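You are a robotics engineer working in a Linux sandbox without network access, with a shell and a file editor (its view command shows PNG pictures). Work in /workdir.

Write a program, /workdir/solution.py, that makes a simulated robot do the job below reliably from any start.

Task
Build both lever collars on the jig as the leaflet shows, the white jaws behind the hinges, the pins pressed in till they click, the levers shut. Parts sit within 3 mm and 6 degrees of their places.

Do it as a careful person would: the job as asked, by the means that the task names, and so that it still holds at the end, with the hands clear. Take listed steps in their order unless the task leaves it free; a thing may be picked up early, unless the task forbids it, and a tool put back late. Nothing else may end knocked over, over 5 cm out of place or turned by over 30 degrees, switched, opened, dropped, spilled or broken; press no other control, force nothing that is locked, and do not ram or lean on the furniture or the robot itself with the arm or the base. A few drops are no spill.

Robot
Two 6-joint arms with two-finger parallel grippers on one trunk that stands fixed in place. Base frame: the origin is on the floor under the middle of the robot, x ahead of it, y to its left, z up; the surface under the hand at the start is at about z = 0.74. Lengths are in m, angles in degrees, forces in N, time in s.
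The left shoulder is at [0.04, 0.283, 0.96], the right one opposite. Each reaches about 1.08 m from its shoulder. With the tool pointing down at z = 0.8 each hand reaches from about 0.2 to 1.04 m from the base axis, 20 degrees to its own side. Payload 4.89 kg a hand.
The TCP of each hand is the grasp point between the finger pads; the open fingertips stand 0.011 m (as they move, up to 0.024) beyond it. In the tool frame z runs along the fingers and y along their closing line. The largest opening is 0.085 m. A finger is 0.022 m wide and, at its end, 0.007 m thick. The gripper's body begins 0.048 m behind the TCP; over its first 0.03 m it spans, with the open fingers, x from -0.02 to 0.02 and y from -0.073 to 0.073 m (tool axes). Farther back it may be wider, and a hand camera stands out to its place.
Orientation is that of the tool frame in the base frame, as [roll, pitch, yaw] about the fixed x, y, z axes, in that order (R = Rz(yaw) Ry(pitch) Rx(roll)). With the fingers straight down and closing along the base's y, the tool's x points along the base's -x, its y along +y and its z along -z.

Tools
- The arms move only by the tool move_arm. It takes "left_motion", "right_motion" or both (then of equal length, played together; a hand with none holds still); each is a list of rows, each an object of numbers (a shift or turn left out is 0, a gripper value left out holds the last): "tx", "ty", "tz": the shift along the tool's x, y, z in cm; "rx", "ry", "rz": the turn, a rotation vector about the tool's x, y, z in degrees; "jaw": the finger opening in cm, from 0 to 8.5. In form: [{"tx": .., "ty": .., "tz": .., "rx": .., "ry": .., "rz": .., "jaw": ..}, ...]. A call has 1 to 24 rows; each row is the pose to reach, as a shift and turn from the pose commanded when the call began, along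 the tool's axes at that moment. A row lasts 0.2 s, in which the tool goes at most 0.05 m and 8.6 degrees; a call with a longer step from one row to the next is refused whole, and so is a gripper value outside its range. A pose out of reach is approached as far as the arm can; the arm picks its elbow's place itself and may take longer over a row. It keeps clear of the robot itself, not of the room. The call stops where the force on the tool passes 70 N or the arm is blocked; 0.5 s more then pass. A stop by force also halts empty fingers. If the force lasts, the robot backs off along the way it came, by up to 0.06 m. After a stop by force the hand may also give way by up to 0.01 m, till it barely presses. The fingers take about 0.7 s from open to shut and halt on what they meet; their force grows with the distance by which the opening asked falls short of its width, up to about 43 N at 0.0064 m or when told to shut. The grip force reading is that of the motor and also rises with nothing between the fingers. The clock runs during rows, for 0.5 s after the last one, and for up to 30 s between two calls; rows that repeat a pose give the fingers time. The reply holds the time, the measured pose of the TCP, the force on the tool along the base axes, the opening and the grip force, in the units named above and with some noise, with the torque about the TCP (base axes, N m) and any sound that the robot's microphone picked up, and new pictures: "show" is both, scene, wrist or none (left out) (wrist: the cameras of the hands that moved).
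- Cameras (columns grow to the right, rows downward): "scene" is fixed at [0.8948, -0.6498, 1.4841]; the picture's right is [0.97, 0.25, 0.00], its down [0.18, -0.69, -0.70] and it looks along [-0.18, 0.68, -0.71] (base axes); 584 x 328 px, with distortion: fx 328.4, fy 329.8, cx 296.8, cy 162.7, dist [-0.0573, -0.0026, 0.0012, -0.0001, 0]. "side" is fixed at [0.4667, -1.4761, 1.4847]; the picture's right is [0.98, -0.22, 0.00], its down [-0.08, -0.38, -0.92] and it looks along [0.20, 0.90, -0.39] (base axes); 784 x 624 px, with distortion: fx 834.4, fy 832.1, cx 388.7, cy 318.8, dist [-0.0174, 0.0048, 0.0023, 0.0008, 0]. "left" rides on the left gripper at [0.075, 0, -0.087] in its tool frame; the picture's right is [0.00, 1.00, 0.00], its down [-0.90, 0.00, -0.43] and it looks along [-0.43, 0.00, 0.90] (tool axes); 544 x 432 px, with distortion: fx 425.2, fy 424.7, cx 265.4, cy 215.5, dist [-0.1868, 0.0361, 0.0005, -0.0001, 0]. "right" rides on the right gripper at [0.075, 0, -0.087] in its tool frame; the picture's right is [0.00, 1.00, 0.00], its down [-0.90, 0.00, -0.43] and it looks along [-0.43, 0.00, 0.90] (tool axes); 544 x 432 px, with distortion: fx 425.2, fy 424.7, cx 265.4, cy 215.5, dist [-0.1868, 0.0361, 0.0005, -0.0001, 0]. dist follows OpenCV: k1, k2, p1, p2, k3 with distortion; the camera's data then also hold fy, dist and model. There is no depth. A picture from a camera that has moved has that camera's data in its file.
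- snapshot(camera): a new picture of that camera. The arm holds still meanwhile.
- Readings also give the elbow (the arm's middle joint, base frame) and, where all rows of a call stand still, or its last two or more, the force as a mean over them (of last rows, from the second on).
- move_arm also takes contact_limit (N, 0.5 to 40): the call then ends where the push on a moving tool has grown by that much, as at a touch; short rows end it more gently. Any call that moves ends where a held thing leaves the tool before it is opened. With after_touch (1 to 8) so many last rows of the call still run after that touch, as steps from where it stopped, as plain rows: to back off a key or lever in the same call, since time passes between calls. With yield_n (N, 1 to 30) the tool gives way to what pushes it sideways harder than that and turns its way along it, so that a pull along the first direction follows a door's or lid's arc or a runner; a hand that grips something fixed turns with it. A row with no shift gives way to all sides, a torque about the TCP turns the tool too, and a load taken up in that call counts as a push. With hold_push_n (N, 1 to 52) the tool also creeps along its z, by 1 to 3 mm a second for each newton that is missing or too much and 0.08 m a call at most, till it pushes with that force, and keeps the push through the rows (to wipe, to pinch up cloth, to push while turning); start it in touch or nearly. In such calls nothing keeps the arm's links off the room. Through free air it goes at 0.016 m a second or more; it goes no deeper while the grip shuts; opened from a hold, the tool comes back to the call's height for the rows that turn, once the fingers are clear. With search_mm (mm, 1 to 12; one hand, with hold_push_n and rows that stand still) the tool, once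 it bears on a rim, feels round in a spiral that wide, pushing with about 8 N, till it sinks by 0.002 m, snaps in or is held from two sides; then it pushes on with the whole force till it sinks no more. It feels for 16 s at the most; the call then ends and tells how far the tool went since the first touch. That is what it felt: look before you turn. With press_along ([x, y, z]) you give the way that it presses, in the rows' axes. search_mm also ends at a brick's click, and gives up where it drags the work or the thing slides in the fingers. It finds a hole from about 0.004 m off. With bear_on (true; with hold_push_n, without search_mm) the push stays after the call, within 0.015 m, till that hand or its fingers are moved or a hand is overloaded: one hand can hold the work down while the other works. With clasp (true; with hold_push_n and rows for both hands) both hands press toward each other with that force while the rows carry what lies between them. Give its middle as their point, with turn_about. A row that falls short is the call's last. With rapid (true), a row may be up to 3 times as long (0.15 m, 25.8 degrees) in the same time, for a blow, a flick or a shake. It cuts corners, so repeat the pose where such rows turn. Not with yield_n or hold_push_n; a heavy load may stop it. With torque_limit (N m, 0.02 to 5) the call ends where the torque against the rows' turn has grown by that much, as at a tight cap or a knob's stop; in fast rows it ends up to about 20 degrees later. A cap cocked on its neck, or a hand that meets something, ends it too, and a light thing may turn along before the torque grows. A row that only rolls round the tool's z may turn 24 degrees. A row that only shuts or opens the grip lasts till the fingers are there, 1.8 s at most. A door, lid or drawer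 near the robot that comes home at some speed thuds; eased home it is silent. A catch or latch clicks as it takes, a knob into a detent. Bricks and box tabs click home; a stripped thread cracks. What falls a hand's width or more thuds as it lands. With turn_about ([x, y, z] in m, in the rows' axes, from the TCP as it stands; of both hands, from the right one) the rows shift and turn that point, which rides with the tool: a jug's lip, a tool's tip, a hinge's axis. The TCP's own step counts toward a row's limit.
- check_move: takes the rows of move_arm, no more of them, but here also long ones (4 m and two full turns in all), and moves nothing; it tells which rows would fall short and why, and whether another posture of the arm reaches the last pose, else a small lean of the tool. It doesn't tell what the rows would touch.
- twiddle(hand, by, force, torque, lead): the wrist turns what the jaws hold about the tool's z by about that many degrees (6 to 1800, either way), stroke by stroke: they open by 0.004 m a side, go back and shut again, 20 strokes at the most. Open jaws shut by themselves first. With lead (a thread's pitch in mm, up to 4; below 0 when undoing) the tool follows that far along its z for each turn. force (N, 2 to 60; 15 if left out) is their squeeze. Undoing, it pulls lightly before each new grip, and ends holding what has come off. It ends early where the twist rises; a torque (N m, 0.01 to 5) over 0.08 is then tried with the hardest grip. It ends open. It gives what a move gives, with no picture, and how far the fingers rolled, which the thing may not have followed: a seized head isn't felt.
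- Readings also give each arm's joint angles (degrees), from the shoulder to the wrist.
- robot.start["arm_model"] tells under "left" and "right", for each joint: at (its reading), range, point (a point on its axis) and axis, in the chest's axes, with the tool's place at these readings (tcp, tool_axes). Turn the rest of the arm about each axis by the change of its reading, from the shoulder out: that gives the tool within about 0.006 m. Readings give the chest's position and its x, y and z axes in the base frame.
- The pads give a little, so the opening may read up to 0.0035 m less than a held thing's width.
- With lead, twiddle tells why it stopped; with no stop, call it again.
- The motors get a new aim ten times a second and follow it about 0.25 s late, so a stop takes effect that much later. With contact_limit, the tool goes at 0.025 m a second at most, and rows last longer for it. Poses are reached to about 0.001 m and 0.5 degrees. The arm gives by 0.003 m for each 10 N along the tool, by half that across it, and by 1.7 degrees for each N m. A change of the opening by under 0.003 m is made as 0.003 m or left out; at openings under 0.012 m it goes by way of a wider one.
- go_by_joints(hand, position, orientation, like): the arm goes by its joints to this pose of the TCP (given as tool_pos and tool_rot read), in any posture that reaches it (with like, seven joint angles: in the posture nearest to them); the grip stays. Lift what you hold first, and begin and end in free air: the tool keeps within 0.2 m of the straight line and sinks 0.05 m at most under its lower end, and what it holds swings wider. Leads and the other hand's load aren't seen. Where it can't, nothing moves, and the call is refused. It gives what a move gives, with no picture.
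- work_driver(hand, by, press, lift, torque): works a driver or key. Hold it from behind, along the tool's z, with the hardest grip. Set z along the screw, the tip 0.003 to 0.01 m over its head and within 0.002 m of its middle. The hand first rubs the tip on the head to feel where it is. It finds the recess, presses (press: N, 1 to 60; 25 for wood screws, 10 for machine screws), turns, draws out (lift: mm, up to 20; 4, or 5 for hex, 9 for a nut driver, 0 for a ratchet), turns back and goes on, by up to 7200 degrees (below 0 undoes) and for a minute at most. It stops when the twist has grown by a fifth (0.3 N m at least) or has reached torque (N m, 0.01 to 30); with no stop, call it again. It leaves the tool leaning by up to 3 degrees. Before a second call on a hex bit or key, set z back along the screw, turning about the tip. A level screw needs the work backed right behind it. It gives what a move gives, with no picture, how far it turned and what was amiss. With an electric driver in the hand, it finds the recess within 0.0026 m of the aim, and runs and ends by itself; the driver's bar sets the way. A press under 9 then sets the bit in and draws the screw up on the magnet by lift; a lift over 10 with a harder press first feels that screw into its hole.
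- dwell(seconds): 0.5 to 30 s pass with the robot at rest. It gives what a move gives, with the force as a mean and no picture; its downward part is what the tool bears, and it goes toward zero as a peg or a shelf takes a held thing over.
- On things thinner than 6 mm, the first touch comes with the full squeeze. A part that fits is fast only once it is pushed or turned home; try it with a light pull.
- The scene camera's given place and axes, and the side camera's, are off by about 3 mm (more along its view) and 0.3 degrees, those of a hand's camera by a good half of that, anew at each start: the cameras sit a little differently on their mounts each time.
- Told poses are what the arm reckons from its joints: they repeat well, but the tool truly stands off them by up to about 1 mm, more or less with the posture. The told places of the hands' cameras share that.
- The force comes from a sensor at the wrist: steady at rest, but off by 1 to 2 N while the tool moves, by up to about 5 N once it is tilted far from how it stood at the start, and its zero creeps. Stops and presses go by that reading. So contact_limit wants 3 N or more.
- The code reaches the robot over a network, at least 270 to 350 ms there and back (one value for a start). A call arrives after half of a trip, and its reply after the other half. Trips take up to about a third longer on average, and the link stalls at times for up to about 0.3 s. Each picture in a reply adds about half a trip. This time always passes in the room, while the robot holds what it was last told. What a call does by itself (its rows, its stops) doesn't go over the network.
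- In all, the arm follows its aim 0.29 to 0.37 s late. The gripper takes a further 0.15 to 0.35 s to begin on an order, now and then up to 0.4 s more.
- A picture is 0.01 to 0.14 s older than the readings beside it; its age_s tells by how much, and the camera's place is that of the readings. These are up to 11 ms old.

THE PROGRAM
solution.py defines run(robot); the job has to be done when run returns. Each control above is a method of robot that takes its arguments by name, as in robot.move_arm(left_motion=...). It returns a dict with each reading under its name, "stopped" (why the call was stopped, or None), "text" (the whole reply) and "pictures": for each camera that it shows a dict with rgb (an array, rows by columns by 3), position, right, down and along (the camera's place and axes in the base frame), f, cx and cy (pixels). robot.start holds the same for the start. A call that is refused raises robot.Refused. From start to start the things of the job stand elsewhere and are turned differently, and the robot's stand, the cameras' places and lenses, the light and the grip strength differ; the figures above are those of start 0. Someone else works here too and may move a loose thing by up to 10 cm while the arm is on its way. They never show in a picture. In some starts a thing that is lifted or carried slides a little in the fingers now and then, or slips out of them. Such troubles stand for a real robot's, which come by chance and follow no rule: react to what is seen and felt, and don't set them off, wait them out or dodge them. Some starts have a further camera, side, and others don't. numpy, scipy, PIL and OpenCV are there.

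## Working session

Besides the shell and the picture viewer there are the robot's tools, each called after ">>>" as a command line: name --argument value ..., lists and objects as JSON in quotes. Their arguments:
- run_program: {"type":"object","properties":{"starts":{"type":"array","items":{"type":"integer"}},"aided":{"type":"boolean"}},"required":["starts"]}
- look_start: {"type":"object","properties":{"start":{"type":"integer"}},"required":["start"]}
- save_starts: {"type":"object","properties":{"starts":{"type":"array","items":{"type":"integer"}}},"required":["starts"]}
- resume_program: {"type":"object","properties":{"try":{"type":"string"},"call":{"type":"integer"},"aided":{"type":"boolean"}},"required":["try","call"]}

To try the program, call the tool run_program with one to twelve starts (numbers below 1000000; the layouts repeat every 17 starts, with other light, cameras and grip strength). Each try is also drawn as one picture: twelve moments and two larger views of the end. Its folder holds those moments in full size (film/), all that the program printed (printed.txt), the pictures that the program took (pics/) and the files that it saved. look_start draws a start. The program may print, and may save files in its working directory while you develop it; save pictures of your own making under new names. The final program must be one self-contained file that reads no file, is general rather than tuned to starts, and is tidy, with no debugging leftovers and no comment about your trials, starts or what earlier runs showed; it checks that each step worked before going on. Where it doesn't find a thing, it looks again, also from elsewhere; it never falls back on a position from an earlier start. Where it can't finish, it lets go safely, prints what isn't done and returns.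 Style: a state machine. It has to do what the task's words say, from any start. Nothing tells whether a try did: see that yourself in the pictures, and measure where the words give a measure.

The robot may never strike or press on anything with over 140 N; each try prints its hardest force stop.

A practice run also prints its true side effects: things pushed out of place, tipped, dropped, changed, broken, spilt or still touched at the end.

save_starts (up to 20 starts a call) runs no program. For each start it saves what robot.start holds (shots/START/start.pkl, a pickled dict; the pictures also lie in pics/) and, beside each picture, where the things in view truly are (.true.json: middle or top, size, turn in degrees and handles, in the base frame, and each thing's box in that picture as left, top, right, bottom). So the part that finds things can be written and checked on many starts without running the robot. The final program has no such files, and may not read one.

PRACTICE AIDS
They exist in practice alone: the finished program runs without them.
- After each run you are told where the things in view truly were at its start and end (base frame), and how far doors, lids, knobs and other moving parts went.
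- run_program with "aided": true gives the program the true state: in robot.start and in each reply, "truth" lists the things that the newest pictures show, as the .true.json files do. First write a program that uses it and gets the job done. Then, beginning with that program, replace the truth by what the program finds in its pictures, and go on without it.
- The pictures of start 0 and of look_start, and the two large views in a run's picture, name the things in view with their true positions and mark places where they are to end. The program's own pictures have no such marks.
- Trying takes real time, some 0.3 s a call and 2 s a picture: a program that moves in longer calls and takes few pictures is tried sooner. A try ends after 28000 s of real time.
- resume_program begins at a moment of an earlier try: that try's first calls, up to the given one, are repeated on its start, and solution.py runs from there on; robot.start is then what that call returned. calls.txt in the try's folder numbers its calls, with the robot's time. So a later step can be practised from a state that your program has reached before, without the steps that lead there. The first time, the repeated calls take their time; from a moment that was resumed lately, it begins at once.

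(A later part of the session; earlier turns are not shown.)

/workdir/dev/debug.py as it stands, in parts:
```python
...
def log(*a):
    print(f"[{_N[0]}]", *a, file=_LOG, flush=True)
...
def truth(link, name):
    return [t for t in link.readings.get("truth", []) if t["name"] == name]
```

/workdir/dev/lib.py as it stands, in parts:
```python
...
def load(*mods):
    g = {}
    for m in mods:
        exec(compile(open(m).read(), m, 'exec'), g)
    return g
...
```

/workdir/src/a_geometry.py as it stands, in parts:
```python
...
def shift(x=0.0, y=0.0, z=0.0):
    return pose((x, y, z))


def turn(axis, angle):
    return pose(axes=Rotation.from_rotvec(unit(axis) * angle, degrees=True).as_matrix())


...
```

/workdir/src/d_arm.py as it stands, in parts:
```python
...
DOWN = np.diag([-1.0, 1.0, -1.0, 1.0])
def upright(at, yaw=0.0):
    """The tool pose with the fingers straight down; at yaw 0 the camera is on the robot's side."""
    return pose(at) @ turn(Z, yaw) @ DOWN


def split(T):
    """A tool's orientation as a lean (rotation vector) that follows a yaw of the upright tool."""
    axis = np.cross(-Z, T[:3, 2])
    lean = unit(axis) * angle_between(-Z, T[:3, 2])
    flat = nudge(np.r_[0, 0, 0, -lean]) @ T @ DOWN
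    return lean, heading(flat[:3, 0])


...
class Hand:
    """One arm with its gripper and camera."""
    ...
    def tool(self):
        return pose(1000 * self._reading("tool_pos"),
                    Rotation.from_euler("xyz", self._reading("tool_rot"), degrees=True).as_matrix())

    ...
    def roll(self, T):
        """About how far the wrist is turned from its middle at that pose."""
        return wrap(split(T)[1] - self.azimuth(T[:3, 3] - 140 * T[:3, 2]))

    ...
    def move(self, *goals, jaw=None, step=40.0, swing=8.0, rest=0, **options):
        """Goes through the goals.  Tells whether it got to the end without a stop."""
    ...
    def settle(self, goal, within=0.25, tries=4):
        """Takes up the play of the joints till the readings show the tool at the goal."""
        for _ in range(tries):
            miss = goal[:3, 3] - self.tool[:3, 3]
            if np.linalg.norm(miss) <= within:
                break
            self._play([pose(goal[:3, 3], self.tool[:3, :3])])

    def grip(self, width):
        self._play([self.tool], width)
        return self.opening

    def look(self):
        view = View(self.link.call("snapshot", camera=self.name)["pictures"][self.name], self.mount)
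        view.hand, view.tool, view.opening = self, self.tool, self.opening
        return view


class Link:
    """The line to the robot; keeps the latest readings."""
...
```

```bash
cd /workdir; cat dev/e4.py dev/e5.py dev/lib.py dev/pk.py dev/mont.py; cat shots/9/pics/*right*.true.json | head -60; ls shots/9 shots/9/pics
```

```text
def run(robot):
    link = Link(robot); L, R = Hand(link, 'left'), Hand(link, 'right')
    def tr(name, near):
        t = min(truth(link, name), key=lambda t: np.linalg.norm(np.array(t['centre']) * 1000 - near)); log('   truth', t['name'], t['centre'], t['yaw'], t['tilt'], t['foot_top_z'])
    def at(h, p, yaw=0, **kw):
        T = upright(p, yaw); ok = h.move(T, **kw)
        if ok and not kw: h.settle(T)
        log(h.name, h.tool[:3, 3], h.force, h.opening, ok); return ok
    B = np.array([735., -5, 765]); Zv = Z
    at(R, (600, -350, 950))
    at(L, (705, 120, 850)); at(L, (705, 120, 784)); log('ring w', L.grip(0))
    at(L, (705, 120, 830)); at(L, B + (0, 0, 60)); L.look(); tr('collar ring', B)
    at(L, B + (0, 0, 40)); at(L, B + (0, 0, 27), step=1, contact_limit=4); L.look(); tr('collar ring', B)
    L.grip(85); at(L, B + (0, 0, 90)); L.look(); tr('collar ring', B); tr('collar jig', B)
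    # observer
    obs = shift(*(B + (0, 0, 45))) @ turn(Z, -50) @ turn(Y, -30) @ DOWN @ shift(20, 0, -105)
    L.move(upright((650, 150, 950)), obs); log(L.tool)
    # jaw: rack yaw +90, slot yaw -90
    for (px, py), y0, y1, d in (((679, -240), -90, 90, (-1, 0)), ((679, -290), 90, 90, (1, 0)), ((679, -340), -90, 0, (0, 1)), ((679, -390), 90, 0, (0, -1))):
        R.move(upright((px, py, 850), y0), jaw=22); at(R, (px, py, 795.5), y0); log('pad w', R.grip(0))
        at(R, (px, py, 860), y0, step=20)
        S = B + np.r_[np.array(d) * 28.3, 0]
        at(R, S + (0, 0, 95), y1, step=40); at(R, S + (0, 0, 36 + 43.5 + 3), y1); R.look(); L.look()
        at(R, S + (0, 0, 36 + 26), y1, step=1.5, contact_limit=4); L.look()
        R.grip(12); at(R, S + (0, 0, 110), y1, step=20); R.look(); tr('clamp jaw' if d == (-1, 0) else 'rubber pad', S)
    at(R, (600, -350, 950))
    # lever
    lev = shift(820, 135.2, 752) @ turn(Z, 180)
    g = shift(-15.6, 32.3, 25 - 10 + 24.3) @ turn(Z, -42) @ DOWN
    T = lev @ g
    log(split(T)[1], L.roll(T))
    if abs(L.roll(T)) > 120: g = g @ turn(Z, 180); T = lev @ g
    L.move(shift(z=80) @ T, jaw=25); L.look(); L.move(T); L.settle(T); log('lever w', L.grip(0))
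    L.move(shift(z=50) @ T); L.look(); tr('cam lever', T[:3, 3])
    hinge = shift(*B) @ turn(Z, 180) @ shift(46.5, 0, 5.5)
    def lv(out, phi): return hinge @ shift(out, 0, 0) @ turn(Z, -phi) @ g
    L.move(shift(z=40) @ lv(22, 30), shift(z=1) @ lv(22, 30)); L.settle(lv(22, 30)); L.look(); tr('cam lever', B)
    ok = L.move(lv(0, 30), step=1.5, contact_limit=4); log(ok, L.tool[:3, 3] - lv(0, 30)[:3, 3], L.force); L.settle(lv(0, 30)); L.look(); tr('cam lever', B)
    L.grip(10); L.move(shift(z=50) @ lv(0, 30), step=10); L.look(); tr('cam lever', B)
    L.move(upright((650, 150, 950)), obs, jaw=85)
    # pin
    R.move(upright((815, -340, 860), 0), jaw=30); at(R, (815, -340, 796 - 7.5 + 24.3)); log('pin w', R.grip(0))
    at(R, (815, -340, 890), step=20); H = hinge[:3, 3] * (1, 1, 0)
    at(R, H + (0, 0, 890), step=40); at(R, H + (0, 0, 801 + 60.8 + 3)); R.look(); L.look()
    at(R, H + (0, 0, 801 + 25), step=1.7, contact_limit=6); L.look(); tr('hinge pin', B); tr('cam lever', B)
    R.move(R.aim, rest=10, hold_push_n=15); log(R.tool[:3, 3], R.force, link.readings['text'][-200:]); L.look(); tr('hinge pin', B)
    R.move(shift(z=2) @ R.tool, jaw=20, rest=3); at(R, H + (0, 0, 860)); R.grip(0)
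    at(R, H + (0, 0, 830), step=1.7, contact_limit=4)
    for f in (10, 20, 35, 50):
        R.move(R.aim, rest=10, hold_push_n=f); log(R.tool[:3, 3], R.force)
    at(R, H + (0, 0, 880)); L.look(); tr('hinge pin', B); tr('cam lever', B); tr('collar ring', B)
def run(robot):
    link = Link(robot); L, R = Hand(link, 'left'), Hand(link, 'right')
    def near(name, p): return min(truth(link, name), key=lambda t: np.linalg.norm(np.array(t['centre']) * 1000 - p))
    def tr(h, name):
        h.look(); t = near(name, h.tool[:3, 3]); log('   ', t['name'], 'rel', np.array(t['centre']) * 1000 - h.tool[:3, 3], t['yaw'], t['tilt'], 'w', h.opening, link.readings['stopped'])
    J = np.array(near('collar jig', 0)['centre']) * 1000
    R.move(upright(J + (0, -250, 150)))
    if abs(J[0] - 727) < 1:
        rng = np.random.default_rng(0)
        for k in range(6):
            G = upright(J + (0, -100, 80) + rng.uniform(-30, 30, 3)); R.move(G); cmd = G.copy(); out = []
            for i in range(4):
                base = R.tool
                c = G[:3, 3] - base[:3, 3]
                R._play([shift(*d) @ shift(*c) @ base for d in ((2, 2, 3), (1, 1, 1.5), (0, 0, 0), (0, 0, 0))] if k % 2 else [shift(*c) @ base] * 2)
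                out.append(R.tool[:3, 3] - G[:3, 3])
            p = R.tool
            R._play([shift(0, 0, -z) @ p for z in (1.5, 3, 4.5)]); out.append(R.tool[:3, 3] - p[:3, 3])
            log('approach', k % 2, *out)
        R.move(upright(J + (0, -250, 150)))
    t = near('collar ring', J)
    for k in range(5):
        t = near('collar ring', J)
        if t['tilt'] > 3: break
        P = np.array(t['centre']) * 1000 - 8.5 * turn(Z, t['yaw'])[:3, 0]; yaw = wrap(t['yaw'] + 180)
        P[2] = 784 - (0, 6, 0, 6, 12)[k]
        L.move(upright(P + (0, 0, 50), yaw), jaw=85); L.move(upright(P, yaw)); w = L.grip((0, 0, 70, 70, 0)[k]); log('ring', k, w)
        ok = L.move(upright(P + (0, 0, 30), yaw), step=10); tr(L, 'collar ring')
        if ok:
            L.move(upright(P + (0, -50, 40), yaw), upright(P + (0, 0, 30), yaw), step=25); tr(L, 'collar ring')
            L.move(upright(P, yaw), step=3, contact_limit=4)
        L.grip(85); L.move(upright(P + (0, 0, 50), yaw)); L.look()
    for k in range(4):
        P = J + (-48, -170 - 50 * k, 33.5)
        R.move(upright(P + (0, 0, 50), 90), jaw=22); R.move(upright(P, 90)); w = R.grip(0); log('pad', k, w)
        nm = 'rubber pad' if k else 'clamp jaw'
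        ok = R.move(upright(P + (0, 0, 40), 90), step=10); tr(R, nm)
        if ok:
            R.move(upright(P + (50, 100, 60), 0), upright(P + (0, 0, 40), 90), step=25); tr(R, nm)
            R.move(upright(P + (0, 0, 15), 90)); R.move(upright(P, 90), step=3, contact_limit=4)
        R.grip(22); R.move(upright(P + (0, 0, 50), 90))
import pickle, glob, sys, json, time
import cv2, numpy as np
def load(*mods):
    g = {}
    for m in mods:
        exec(compile(open(m).read(), m, 'exec'), g)
    return g
def draw(fit, k, sc=2, crop=True, gamma=0.7, pad=25):
    view = fit.scenes(fit.v)[k][0]
    im = cv2.resize((255 * (view.rgb[..., ::-1] / 255) ** gamma).astype('u1'), None, fx=sc, fy=sc, interpolation=cv2.INTER_CUBIC)
    i = 0; allp = []
    S = fit.scenes(fit.v)
    for kk, n, e in fit.edges:
        a = fit.agree[i:i + len(e.pixels)]; i += len(e.pixels)
        if kk != k or not len(a): continue
        uv = view.project(e.points(S[k][2][n]), S[k][1]); allp.append(uv)
        for p, q, t in zip(uv, a, e.trust):
            c = (0, 255, 0) if q > 0.4 else (0, 0, 255) if t > 0.4 else (255, 128, 0)
            cv2.circle(im, tuple(np.round(((p + .5) * sc - .5) * 16).astype(int)), 14, c, -1, cv2.LINE_AA, 4)
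    if crop and allp:
        p = np.concatenate(allp); a = np.maximum(p.min(0) - pad, 0).astype(int) * sc; b = (p.max(0) + pad).astype(int) * sc
        im = im[a[1]:b[1], a[0]:b[0]]
    return im
def sheet(out, ims, cols):
    h = max(i.shape[0] for i in ims); w = max(i.shape[1] for i in ims)
    ims = [cv2.copyMakeBorder(i, 0, h - i.shape[0], 0, w - i.shape[1], 0) for i in ims]
    while len(ims) % cols: ims.append(ims[0] * 0)
    cv2.imwrite(out, np.vstack([np.hstack(ims[i:i + cols]) for i in range(0, len(ims), cols)]))
# pk.py run out cols scale calls...   montage of pictures saved at calls (n or n:crop)
import sys,pickle,cv2,numpy as np,os,glob
sys.path.insert(0,'dev'); from lib import sheet
D=glob.glob(f'runs/{int(sys.argv[1]):03d}_*')[0]; ims=[]
for a in sys.argv[5:]:
    n,*c=a.split(':')
    for cam,p in pickle.load(open(f'{D}/c{int(n):03d}.pk','rb'))[0].items():
        im=(255*(p['rgb'][...,::-1]/255.)**float(os.environ.get('G',.7))).astype('u1')
        if c: x0,y0,x1,y1=map(int,c[0].split(',')); im=im[y0:y1,x0:x1]
        s=float(sys.argv[4]); im=cv2.resize(im,None,fx=s,fy=s,interpolation=cv2.INTER_CUBIC if s>1 else cv2.INTER_AREA)
        cv2.putText(im,f'{n} {cam}',(5,18),0,.55,(0,255,255),1,cv2.LINE_AA); ims.append(im)
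sheet(sys.argv[2],ims,int(sys.argv[3]))
import sys,cv2,numpy as np,pickle
# usage: mont.py out cols scale files...   (file may end with :x0,y0,x1,y1)
out,cols,sc=sys.argv[1],int(sys.argv[2]),float(sys.argv[3])
ims=[]
for f in sys.argv[4:]:
    crop=None
    if ':' in f: f,c=f.split(':'); crop=list(map(int,c.split(',')))
    im=pickle.load(open(f,'rb'))[0]['rgb'][...,::-1].copy() if f.endswith('.pkl') else cv2.imread(f)
    im=(255*(im/255.)**float(__import__("os").environ.get("G",1))).astype("uint8")
    if crop: im=im[crop[1]:crop[3],crop[0]:crop[2]]
    im=cv2.resize(im,None,fx=sc,fy=sc,interpolation=cv2.INTER_CUBIC if sc>1 else cv2.INTER_AREA)
    cv2.putText(im,f.split('/')[-1][:-4],(5,18),0,0.55,(0,255,255),1,cv2.LINE_AA)
    ims.append(im)
h=max(i.shape[0] for i in ims);w=max(i.shape[1] for i in ims)
ims=[cv2.copyMakeBorder(i,0,h-i.shape[0],0,w-i.shape[1],0) for i in ims]
while len(ims)%cols: ims.append(ims[0]*0)
cv2.imwrite(out,np.vstack([np.hstack(ims[i:i+cols]) for i in range(0,len(ims),cols)]))
{"time_s": 0.0, "things": [{"name": "collar ring", "centre": [0.696, 0.12, 0.77], "size": [0.092, 0.075, 0.036], "yaw": -180.0, "tilt": 0, "foot_top_z": [0.752, 0.788]}, {"name": "clamp jaw", "centre": [0.679, -0.24, 0.767], "size": [0.007, 0.025, 0.031], "yaw": 0.0, "tilt": 0, "foot_top_z": [0.752, 0.783], "box": [375, 185, 407, 199]}, {"name": "rubber pad", "centre": [0.679, -0.29, 0.767], "size": [0.007, 0.025, 0.031], "yaw": 0.0, "tilt": 0, "foot_top_z": [0.752, 0.783], "box": [324, 185, 355, 199]}, {"name": "rubber pad", "centre": [0.679, -0.34, 0.767], "size": [0.007, 0.025, 0.031], "yaw": 0.0, "tilt": 0, "foot_top_z": [0.752, 0.783], "box": [273, 185, 300, 199]}, {"name": "rubber pad", "centre": [0.679, -0.39, 0.767], "size": [0.007, 0.025, 0.031], "yaw": 0.0, "tilt":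 0, "foot_top_z": [0.752, 0.783], "box": [218, 185, 246, 199]}, {"name": "cam lever", "centre": [0.835, 0.11, 0.764], "size": [0.044, 0.064, 0.025], "yaw": -180.0, "tilt": 0, "foot_top_z": [0.752, 0.777]}, {"name": "collar ring", "centre": [0.711, 0.328, 0.765], "size": [0.092, 0.075, 0.036], "yaw": 106.0, "tilt": 8, "foot_top_z": [0.739, 0.79]}, {"name": "clamp jaw", "centre": [0.739, -0.34, 0.767], "size": [0.007, 0.025, 0.031], "yaw": 0.0, "tilt": 0, "foot_top_z": [0.752, 0.783], "box": [272, 241, 298, 257]}, {"name": "rubber pad", "centre": [0.739, -0.39, 0.767], "size": [0.007, 0.025, 0.031], "yaw": 0.0, "tilt": 0, "foot_top_z": [0.752, 0.783], "box": [221, 241, 247, 257]}, {"name": "rubber pad", "centre": [0.739, -0.24, 0.767], "size": [0.007, 0.025, 0.031], "yaw": 0.0, "tilt": 0, "foot_top_z": [0.752, 0.783], "box": [369, 240, 399, 257]}, {"name": "rubber pad", "centre": [0.739, -0.29, 0.767], "size": [0.007, 0.025, 0.031], "yaw": 0.0, "tilt": 0, "foot_top_z": [0.752, 0.783], "box": [321, 240, 349, 257]}, {"name": "cam lever", "centre": [0.835, 0.21, 0.764], "size": [0.044, 0.064, 0.025], "yaw": -180.0, "tilt": 0, "foot_top_z": [0.752, 0.777]}, {"name": "hinge pin", "centre": [0.811, -0.251, 0.757], "size": [0.012, 0.012, 0.044], "yaw": -128.0, "tilt": 84, "foot_top_z": [0.747, 0.766], "box": [356, 279, 370, 317]}, {"name": "hinge pin", "centre": [0.815, -0.34, 0.774], "size": [0.012, 0.012, 0.044], "yaw": -90.0, "tilt": 0, "foot_top_z": [0.752, 0.796], "box": [278, 313, 290, 329]}, {"name": "collar jig", "centre": [0.727, -0.07, 0.762], "size": [0.24, 0.125, 0.019], "yaw": -90.0, "tilt": 0, "foot_top_z": [0.752, 0.771], "box": [420, 172, 561, 285]}, {"name": "collar board", "centre": [0.765, -0.07, 0.761], "size": [0.72, 0.28, 0.042], "yaw": -90.0, "tilt": 0, "foot_top_z":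 [0.74, 0.782], "box": [189, 127, 560, 357]}]}shots/9:
pics
start.pkl

shots/9/pics:
000_left.json
000_left.png
000_left.true.json
000_right.json
000_right.png
000_right.true.json
000_scene.json
000_scene.png
000_scene.true.json
000_side.json
000_side.png
000_side.true.json
```

View /workdir/start0/pics/000_scene.png

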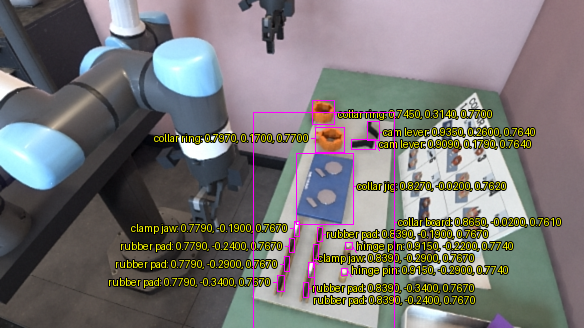

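```bash
cd /workdir; ls runs/002_start2; python - <<'E'
import json,glob,numpy as np
for s in range(17):
    T={}
    for f in glob.glob(f'shots/{s}/pics/*.true.json'):
        for t in json.load(open(f))['things']: T[(t['name'],tuple(t['centre']))]=t
    J=[t for t in T.values() if t['name']=='collar jig'][0]; j=np.array(J['centre'])
    print(s,'jig',J['centre'][:2],J['yaw'],end=' | ')
    for n in ('collar ring','cam lever','hinge pin'):
        for t in T.values():
            if t['name']==n: print(n[-5:].strip(),np.round((np.array(t['centre'])-j*(1,1,0))*1000).astype(int).tolist(),int(t['yaw']),t['tilt'],end='; ')
    print()
E
```

```text
calls.txt
film
film.png
jig0.pkl
jig1.pkl
leaf0.pkl
leaf1.pkl
leaf2.pkl
leaf3.pkl
leaf4.pkl
leaf5.pkl
leaf6.pkl
lev0.pkl
lev1.pkl
pics
pin0.pkl
printed.txt
rack0.pkl
rack1.pkl
ring0.pkl
ring1.pkl
ring2.pkl
solution.py
0 jig [0.827, -0.02] -90.0 | ring [-30, 190, 770] 180 0; ring [-82, 334, 770] 128 0; lever [82, 199, 764] 72 0; lever [108, 280, 764] 180 0; e pin [88, -200, 774] -90 0; e pin [88, -270, 774] -90 0; 
1 jig [0.777, -0.02] -90.0 | ring [-66, 223, 770] -103 0; ring [-79, 348, 770] -140 0; lever [108, 180, 764] 180 0; lever [89, 372, 760] -42 23; e pin [88, -200, 774] -90 0; e pin [88, -270, 774] -90 0; 
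2 jig [0.677, -0.07] -90.0 | ring [-16, 230, 770] 14 0; ring [-79, 352, 770] 85 0; lever [108, 175, 764] -64 0; lever [93, 325, 764] 143 0; e pin [88, -200, 774] -90 0; e pin [88, -270, 774] -90 0; 
3 jig [0.777, -0.07] -90.0 | ring [-31, 190, 770] 180 0; ring [-77, 352, 770] -47 15; lever [108, 180, 764] -180 0; lever [108, 302, 764] 11 0; e pin [88, -200, 774] -90 0; e pin [88, -270, 774] -90 0; 
4 jig [0.727, -0.07] -90.0 | ring [-36, 214, 770] 123 0; ring [-33, 374, 767] 138 15; lever [84, 197, 764] 13 0; lever [108, 347, 764] 155 0; e pin [91, -217, 757] -33 84; e pin [88, -270, 774] -90 0; 
5 jig [0.827, -0.02] -90.0 | ring [-30, 190, 770] 180 0; ring [-32, 369, 768] 179 17; lever [108, 180, 764] 180 0; lever [119, 297, 764] -26 0; e pin [88, -200, 774] -90 0; e pin [88, -270, 774] -90 0; 
6 jig [0.727, -0.02] -90.0 | ring [6, 240, 770] -2 0; ring [-54, 372, 767] 145 17; lever [108, 180, 764] 180 0; lever [107, 254, 764] 92 0; e pin [88, -200, 774] -90 0; e pin [98, -259, 757] 6 84; 
7 jig [0.777, -0.02] -90.0 | ring [-30, 190, 770] 180 0; ring [-24, 319, 770] 3 0; lever [108, 180, 764] 180 0; lever [102, 393, 750] -64 94; e pin [95, -219, 757] -79 84; e pin [88, -270, 774] -90 0; 
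8 jig [0.727, -0.07] -90.0 | ring [77, 386, 765] 4 11; ring [-59, 379, 767] -68 11; lever [96, 176, 764] -109 0; lever [108, 280, 764] 180 0; e pin [88, -200, 774] -90 0; e pin [88, -270, 774] -90 0; 
9 jig [0.727, -0.07] -90.0 | ring [-31, 190, 770] -180 0; ring [-16, 398, 765] 106 8; lever [108, 180, 764] -180 0; lever [108, 280, 764] -180 0; e pin [84, -181, 757] -128 84; e pin [88, -270, 774] -90 0; 
10 jig [0.777, -0.02] -90.0 | ring [-30, 190, 770] 180 0; ring [-84, 364, 767] 98 12; lever [125, 189, 764] -115 0; lever [85, 381, 753] 84 90; e pin [88, -200, 774] -90 0; e pin [104, -270, 757] -52 84; 
11 jig [0.727, -0.02] -90.0 | ring [-30, 190, 770] 180 0; ring [-59, 381, 766] -164 11; lever [108, 180, 764] 180 0; lever [105, 320, 764] 75 0; e pin [88, -200, 774] -90 0; e pin [84, -253, 757] -173 84; 
12 jig [0.777, -0.12] -90.0 | ring [-31, 190, 770] -180 0; ring [-79, 302, 770] -61 0; lever [83, 195, 764] -125 0; lever [109, 341, 764] 150 0; e pin [88, -200, 774] -90 0; e pin [99, -283, 757] -32 84; 
13 jig [0.777, -0.02] -90.0 | ring [-86, 224, 770] 172 0; ring [-46, 378, 766] 50 12; lever [116, 190, 764] 149 0; lever [136, 353, 753] 87 90; e pin [88, -200, 774] -90 0; e pin [88, -270, 774] -90 0; Traceback (most recent call last):
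  File "<stdin>", line 6, in <module>
IndexError: list index out of range
```

```bash
cd /workdir; python - <<'E'
import json,glob,numpy as np
for s in range(14,17):
    T={}
    for f in glob.glob(f'shots/{s}/pics/*.true.json'):
        for t in json.load(open(f))['things']: T[(t['name'],tuple(t['centre']))]=t
    print(s,set(k[0] for k in T))
    for t in T.values():
        if t['name'] not in('rubber pad','clamp jaw'): print('   ',t['name'],t['centre'],t['yaw'],t['tilt'],t['foot_top_z'])
E
G=0.8 python dev/mont.py v/leaf.png 3 1 runs/002_start2/leaf{0,1,2,3,4,5}.pkl
```

```text
14 {'collar ring', 'clamp jaw', 'hinge pin', 'spray bottle trigger', 'cam lever', 'rubber pad'}
    collar ring [0.77, 0.078, 0.77] 87.0 0 [0.752, 0.788]
    cam lever [0.916, 0.062, 0.764] -19.0 0 [0.752, 0.777]
    collar ring [0.946, 0.153, 0.77] 179.0 0 [0.752, 0.788]
    cam lever [0.924, 0.264, 0.746] 179.0 90 [0.711, 0.781]
    hinge pin [0.915, -0.32, 0.774] -90.0 0 [0.752, 0.796]
    hinge pin [0.915, -0.39, 0.774] -90.0 0 [0.752, 0.796]Traceback (most recent call last):
  File "<stdin>", line 8, in <module>
KeyError: 'yaw'
```

View /workdir/v/leaf.png

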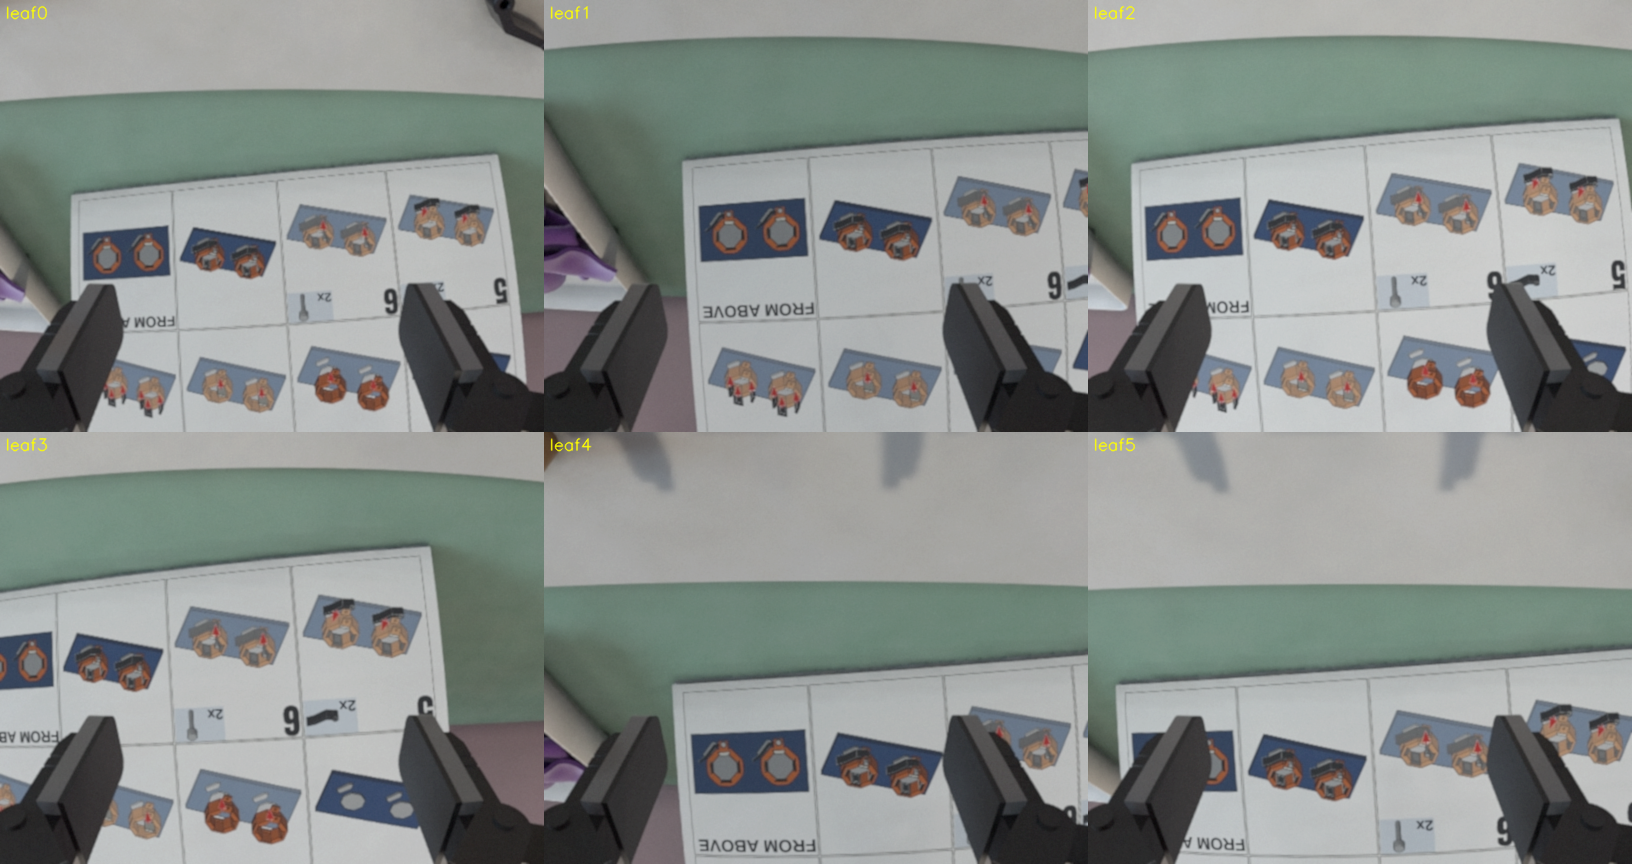

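```bash
cd /workdir; cat > dev/e4.py <<'E'
def run(robot):
    link = Link(robot); L, R = Hand(link, 'left'), Hand(link, 'right')
    def near(name, p): return min(truth(link, name), key=lambda t: np.linalg.norm(np.array(t['centre']) * 1000 - p))
    def tr(name, p):
        if not truth(link, name): return
        t = near(name, p); log('   truth', t['name'], np.array(t['centre']) * 1000 - J, t['yaw'], t['tilt'], t['foot_top_z'])
    def at(h, p, yaw=0, **kw):
        T = upright(p, yaw); ok = h.move(T, **kw)
        if ok and not kw: h.settle(T, .35, 2)
        log(h.name, h.tool[:3, 3] - J, h.force, h.opening, ok); return ok
    J = np.array(near('collar jig', 0)['centre']) * (1000, 1000, 0)
    B = J + (8, 65, 766)
    at(R, J + (-120, -280, 950))
    P = J + (-22, 190, 784)
    at(L, P + (0, 0, 60)); at(L, P); log('ring w', L.grip(0))
    at(L, P + (0, 0, 40)); at(L, B + (0, 0, 60)); L.look(); tr('collar ring', B)
    at(L, B + (0, 0, 41)); at(L, B + (0, 0, 27), step=1, contact_limit=4); L.look(); tr('collar ring', B)
    L.grip(85); at(L, B + (0, 0, 90)); L.look(); tr('collar ring', B); tr('collar jig', B)
    obs = shift(*(B + (0, 0, 45))) @ turn(Z, -50) @ turn(Y, -35) @ DOWN @ shift(20, 0, -190)
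    L.move(upright(J + (-60, 220, 950)), obs); log(L.tool)
    for (px, py), y0, y1, d in (((-48, -170), -90, 90, (-1, 0)), ((-48, -220), 90, 90, (1, 0)), ((-48, -270), -90, 0, (0, 1)), ((-48, -320), 90, 0, (0, -1))):
        P = J + (px, py, 795.5)
        R.move(upright(P + (0, 0, 50), y0), jaw=22); at(R, P, y0); log('pad w', R.grip(0))
        at(R, P + (0, 0, 65), y0, step=20)
        S = B + np.r_[np.array(d) * 28.5, 0]
        at(R, S + (0, 0, 95), y1, step=40); at(R, S + (0, 0, 36 + 43.5 + 3), y1); R.look(); L.look()
        ok = at(R, S + (0, 0, 36 + 26), y1, step=1.5, contact_limit=4); L.look()
        if not ok:
            R.move(R.tool, rest=4, hold_push_n=6, search_mm=3); log(R.tool[:3, 3] - S, R.force, link.readings['text'][:300])
            at(R, R.tool[:3, 3] * (1, 1, 0) + (0, 0, 766 + 62), y1, step=1.5, contact_limit=4)
        R.grip(12); at(R, S + (0, 0, 110), y1, step=20); R.look(); tr('clamp jaw' if d == (-1, 0) else 'rubber pad', S)
    at(R, J + (-120, -280, 950))
    # lever
    lv0 = [t for t in [near('cam lever', J + (108, 180, 764)), near('cam lever', J + (108, 280, 764))] if abs(t['yaw']) == 180][0] if truth(link, 'cam lever') else None
    lev = shift(*(J + (108 - 15, (280 if J[0] > 800 else 180) + 25.2, 752))) @ turn(Z, 180)
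    g = shift(-15.6, 32.3, 25 - 10 + 24.3) @ turn(Z, -42) @ DOWN
    T = lev @ g
    log(split(T)[1], L.roll(T))
    if abs(L.roll(T)) > 150: g = g @ turn(Z, 180); T = lev @ g
    L.move(shift(z=130) @ T, shift(z=80) @ T, jaw=25); L.look(); L.move(T); L.settle(T); log('lever w', L.grip(0))
    L.move(shift(z=50) @ T); L.look(); tr('cam lever', T[:3, 3])
    hinge = shift(*B) @ turn(Z, 180) @ shift(46.5, 0, 5.5)
    def lv(out, phi): return hinge @ shift(out, 0, 0) @ turn(Z, -phi) @ g
    L.move(shift(z=50) @ lv(22, 30), shift(z=1) @ lv(22, 30)); L.settle(lv(22, 30)); L.look(); tr('cam lever', B)
    ok = L.move(lv(0, 30), step=1.5, contact_limit=4); log(ok, L.tool[:3, 3] - lv(0, 30)[:3, 3], L.force); L.settle(lv(0, 30)); L.look(); tr('cam lever', B)
    L.grip(12); L.move(shift(z=50) @ lv(0, 30), step=10); L.look(); tr('cam lever', B)
    L.move(upright(J + (-60, 220, 950)), obs, jaw=85)
    # pin
    P = J + (88, -270, 796 - 7.5 + 24.3)
    R.move(upright(P + (0, 0, 50), 0), jaw=30); at(R, P); log('pin w', R.grip(0))
    at(R, P + (0, 0, 80), step=20); H = hinge[:3, 3] * (1, 1, 0)
    at(R, H + (0, 0, 890), step=40); at(R, H + (0, 0, 802 + 60.8 + 3)); R.look(); L.look()
    ok = at(R, H + (0, 0, 802 + 25), step=1.7, contact_limit=6); L.look(); tr('hinge pin', B); tr('cam lever', B)
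    if R.tool[2, 3] > 802 + 45:
        R.move(R.tool, rest=4, hold_push_n=8, search_mm=3); log(R.tool[:3, 3] - H, R.force, link.readings['text'][:300])
        at(R, R.tool[:3, 3] * (1, 1, 0) + (0, 0, 802 + 25), step=1.7, contact_limit=6); L.look(); tr('hinge pin', B); tr('cam lever', B)
    R.grip(20); at(R, H + (0, 0, 870)); L.look(); tr('hinge pin', B); R.grip(0)
    at(R, H + (0, 0, 830), step=1.7, contact_limit=4)
    for f in (10, 20, 35, 50):
        R.move(R.tool, rest=10, hold_push_n=f); log(R.tool[:3, 3] - H, R.force)
    at(R, H + (0, 0, 880)); L.look(); R.look(); tr('hinge pin', B); tr('cam lever', B); tr('collar ring', B); tr('collar jig', B)
    # shut the lever with the closed fingers
    def fin(phi): return hinge @ turn(Z, -phi) @ shift(-22 + 10.5 * .83, 42 + 8 + 10.5 * .56, 8 + 24.5) @ turn(Z, 34 - 90) @ DOWN
    R.move(shift(z=50) @ fin(45), fin(45)); log(R.force)
    for phi in (20, 10, 4, 2, 0, -2, -4, -6):
        ok = R.move(fin(phi), step=2, swing=2, contact_limit=4); L.look(); log(phi, ok, R.force); tr('cam lever', B); tr('collar jig', B)
        if not ok: break
    R.move(fin(15), shift(z=60) @ fin(15)); R.look(); tr('cam lever', B); tr('collar ring', B); tr('collar jig', B)
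E
cat src/a_geometry.py dev/shapes0.py src/c_vision.py src/d_arm.py dev/debug.py dev/e4.py > solution.py
```

```text
(no output)
```

>>> run_program --starts '[0,3]' --aided true

```text
start 0: the program ran to its end; ended at 309 s after 179 calls; force stops 0; side effects: none; picture: runs/008_start0/film.png
truly, at the start (base frame, m): collar ring middle [0.797, 0.17, 0.77], turned 180.0 degrees; clamp jaw middle [0.779, -0.19, 0.767], turned 0.0 degrees; rubber pad middle [0.779, -0.24, 0.767], turned 0.0 degrees; rubber pad middle [0.779, -0.29, 0.767], turned 0.0 degrees; rubber pad middle [0.779, -0.34, 0.767], turned 0.0 degrees; cam lever middle [0.909, 0.179, 0.764], turned 72.0 degrees; collar ring middle [0.745, 0.314, 0.77], turned 128.0 degrees; clamp jaw middle [0.839, -0.29, 0.767], turned 0.0 degrees; rubber pad middle [0.839, -0.34, 0.767], turned 0.0 degrees; rubber pad middle [0.839, -0.19, 0.767], turned 0.0 degrees; rubber pad middle [0.839, -0.24, 0.767], turned 0.0 degrees; cam lever middle [0.935, 0.26, 0.764], turned 180.0 degrees; hinge pin middle [0.915, -0.22, 0.774], turned -90.0 degrees; hinge pin middle [0.915, -0.29, 0.774], turned -90.0 degrees; collar jig middle [0.827, -0.02, 0.762], turned -90.0 degrees; collar board middle [0.865, -0.02, 0.761], turned -90.0 degrees
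truly, at the end (base frame, m): collar ring middle [0.827, 0.045, 0.784], turned 180.0 degrees; clamp jaw middle [0.807, 0.045, 0.786], turned -180.0 degrees; rubber pad middle [0.833, 0.038, 0.774], turned 176.0 degrees; rubber pad middle [0.835, 0.074, 0.786], turned 90.0 degrees; rubber pad middle [0.835, 0.016, 0.786], turned -90.0 degrees; cam lever middle [0.909, 0.179, 0.764], turned 72.0 degrees; collar ring middle [0.745, 0.314, 0.77], turned 128.0 degrees; clamp jaw middle [0.839, -0.29, 0.767], turned 0.0 degrees; rubber pad middle [0.839, -0.34, 0.767], turned 0.0 degrees; rubber pad middle [0.839, -0.19, 0.767], turned 0.0 degrees; rubber pad middle [0.839, -0.24, 0.767], turned 0.0 degrees; cam lever middle [0.804, 0.021, 0.784], turned -177.0 degrees; hinge pin middle [0.915, -0.22, 0.774], turned -90.0 degrees; hinge pin middle [0.789, 0.045, 0.789], turned -90.0 degrees; collar jig middle [0.827, -0.02, 0.762], turned -90.0 degrees; collar board middle [0.865, -0.02, 0.761], turned -90.0 degrees

start 3: the program ran to its end; ended at 274 s after 171 calls; force stops 0; side effects: none; picture: runs/008_start3/film.png
truly, at the start (base frame, m): collar ring middle [0.746, 0.12, 0.77], turned 180.0 degrees; clamp jaw middle [0.729, -0.24, 0.767], turned 0.0 degrees; rubber pad middle [0.729, -0.29, 0.767], turned 0.0 degrees; rubber pad middle [0.729, -0.34, 0.767], turned 0.0 degrees; rubber pad middle [0.729, -0.39, 0.767], turned 0.0 degrees; cam lever middle [0.885, 0.11, 0.764], turned -180.0 degrees; collar ring middle [0.7, 0.282, 0.77], turned -47.0 degrees; clamp jaw middle [0.789, -0.34, 0.767], turned 0.0 degrees; rubber pad middle [0.789, -0.39, 0.767], turned 0.0 degrees; rubber pad middle [0.789, -0.24, 0.767], turned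 0.0 degrees; rubber pad middle [0.789, -0.29, 0.767], turned 0.0 degrees; cam lever middle [0.885, 0.232, 0.764], turned 11.0 degrees; hinge pin middle [0.865, -0.27, 0.774], turned -90.0 degrees; hinge pin middle [0.865, -0.34, 0.774], turned -90.0 degrees; collar jig middle [0.777, -0.07, 0.762], turned -90.0 degrees; collar board middle [0.815, -0.07, 0.761], turned -90.0 degrees
truly, at the end (base frame, m): collar ring middle [0.777, -0.005, 0.784], turned -179.0 degrees; clamp jaw middle [0.757, -0.005, 0.786], turned -178.0 degrees; rubber pad middle [0.813, -0.004, 0.786], turned 3.0 degrees; rubber pad middle [0.785, 0.024, 0.786], turned 92.0 degrees; rubber pad middle [0.786, -0.033, 0.786], turned -89.0 degrees; cam lever middle [0.757, -0.031, 0.784], turned -173.0 degrees; collar ring middle [0.7, 0.282, 0.77], turned -47.0 degrees; clamp jaw middle [0.789, -0.34, 0.767], turned 0.0 degrees; rubber pad middle [0.789, -0.39, 0.767], turned 0.0 degrees; rubber pad middle [0.789, -0.24, 0.767], turned 0.0 degrees; rubber pad middle [0.789, -0.29, 0.767], turned 0.0 degrees; cam lever middle [0.885, 0.232, 0.764], turned 11.0 degrees; hinge pin middle [0.865, -0.27, 0.774], turned -90.0 degrees; hinge pin middle [0.744, -0.009, 0.817], turned -107.0 degrees; collar jig middle [0.777, -0.07, 0.762], turned -90.0 degrees; collar board middle [0.815, -0.07, 0.761], turned -90.0 degrees
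```

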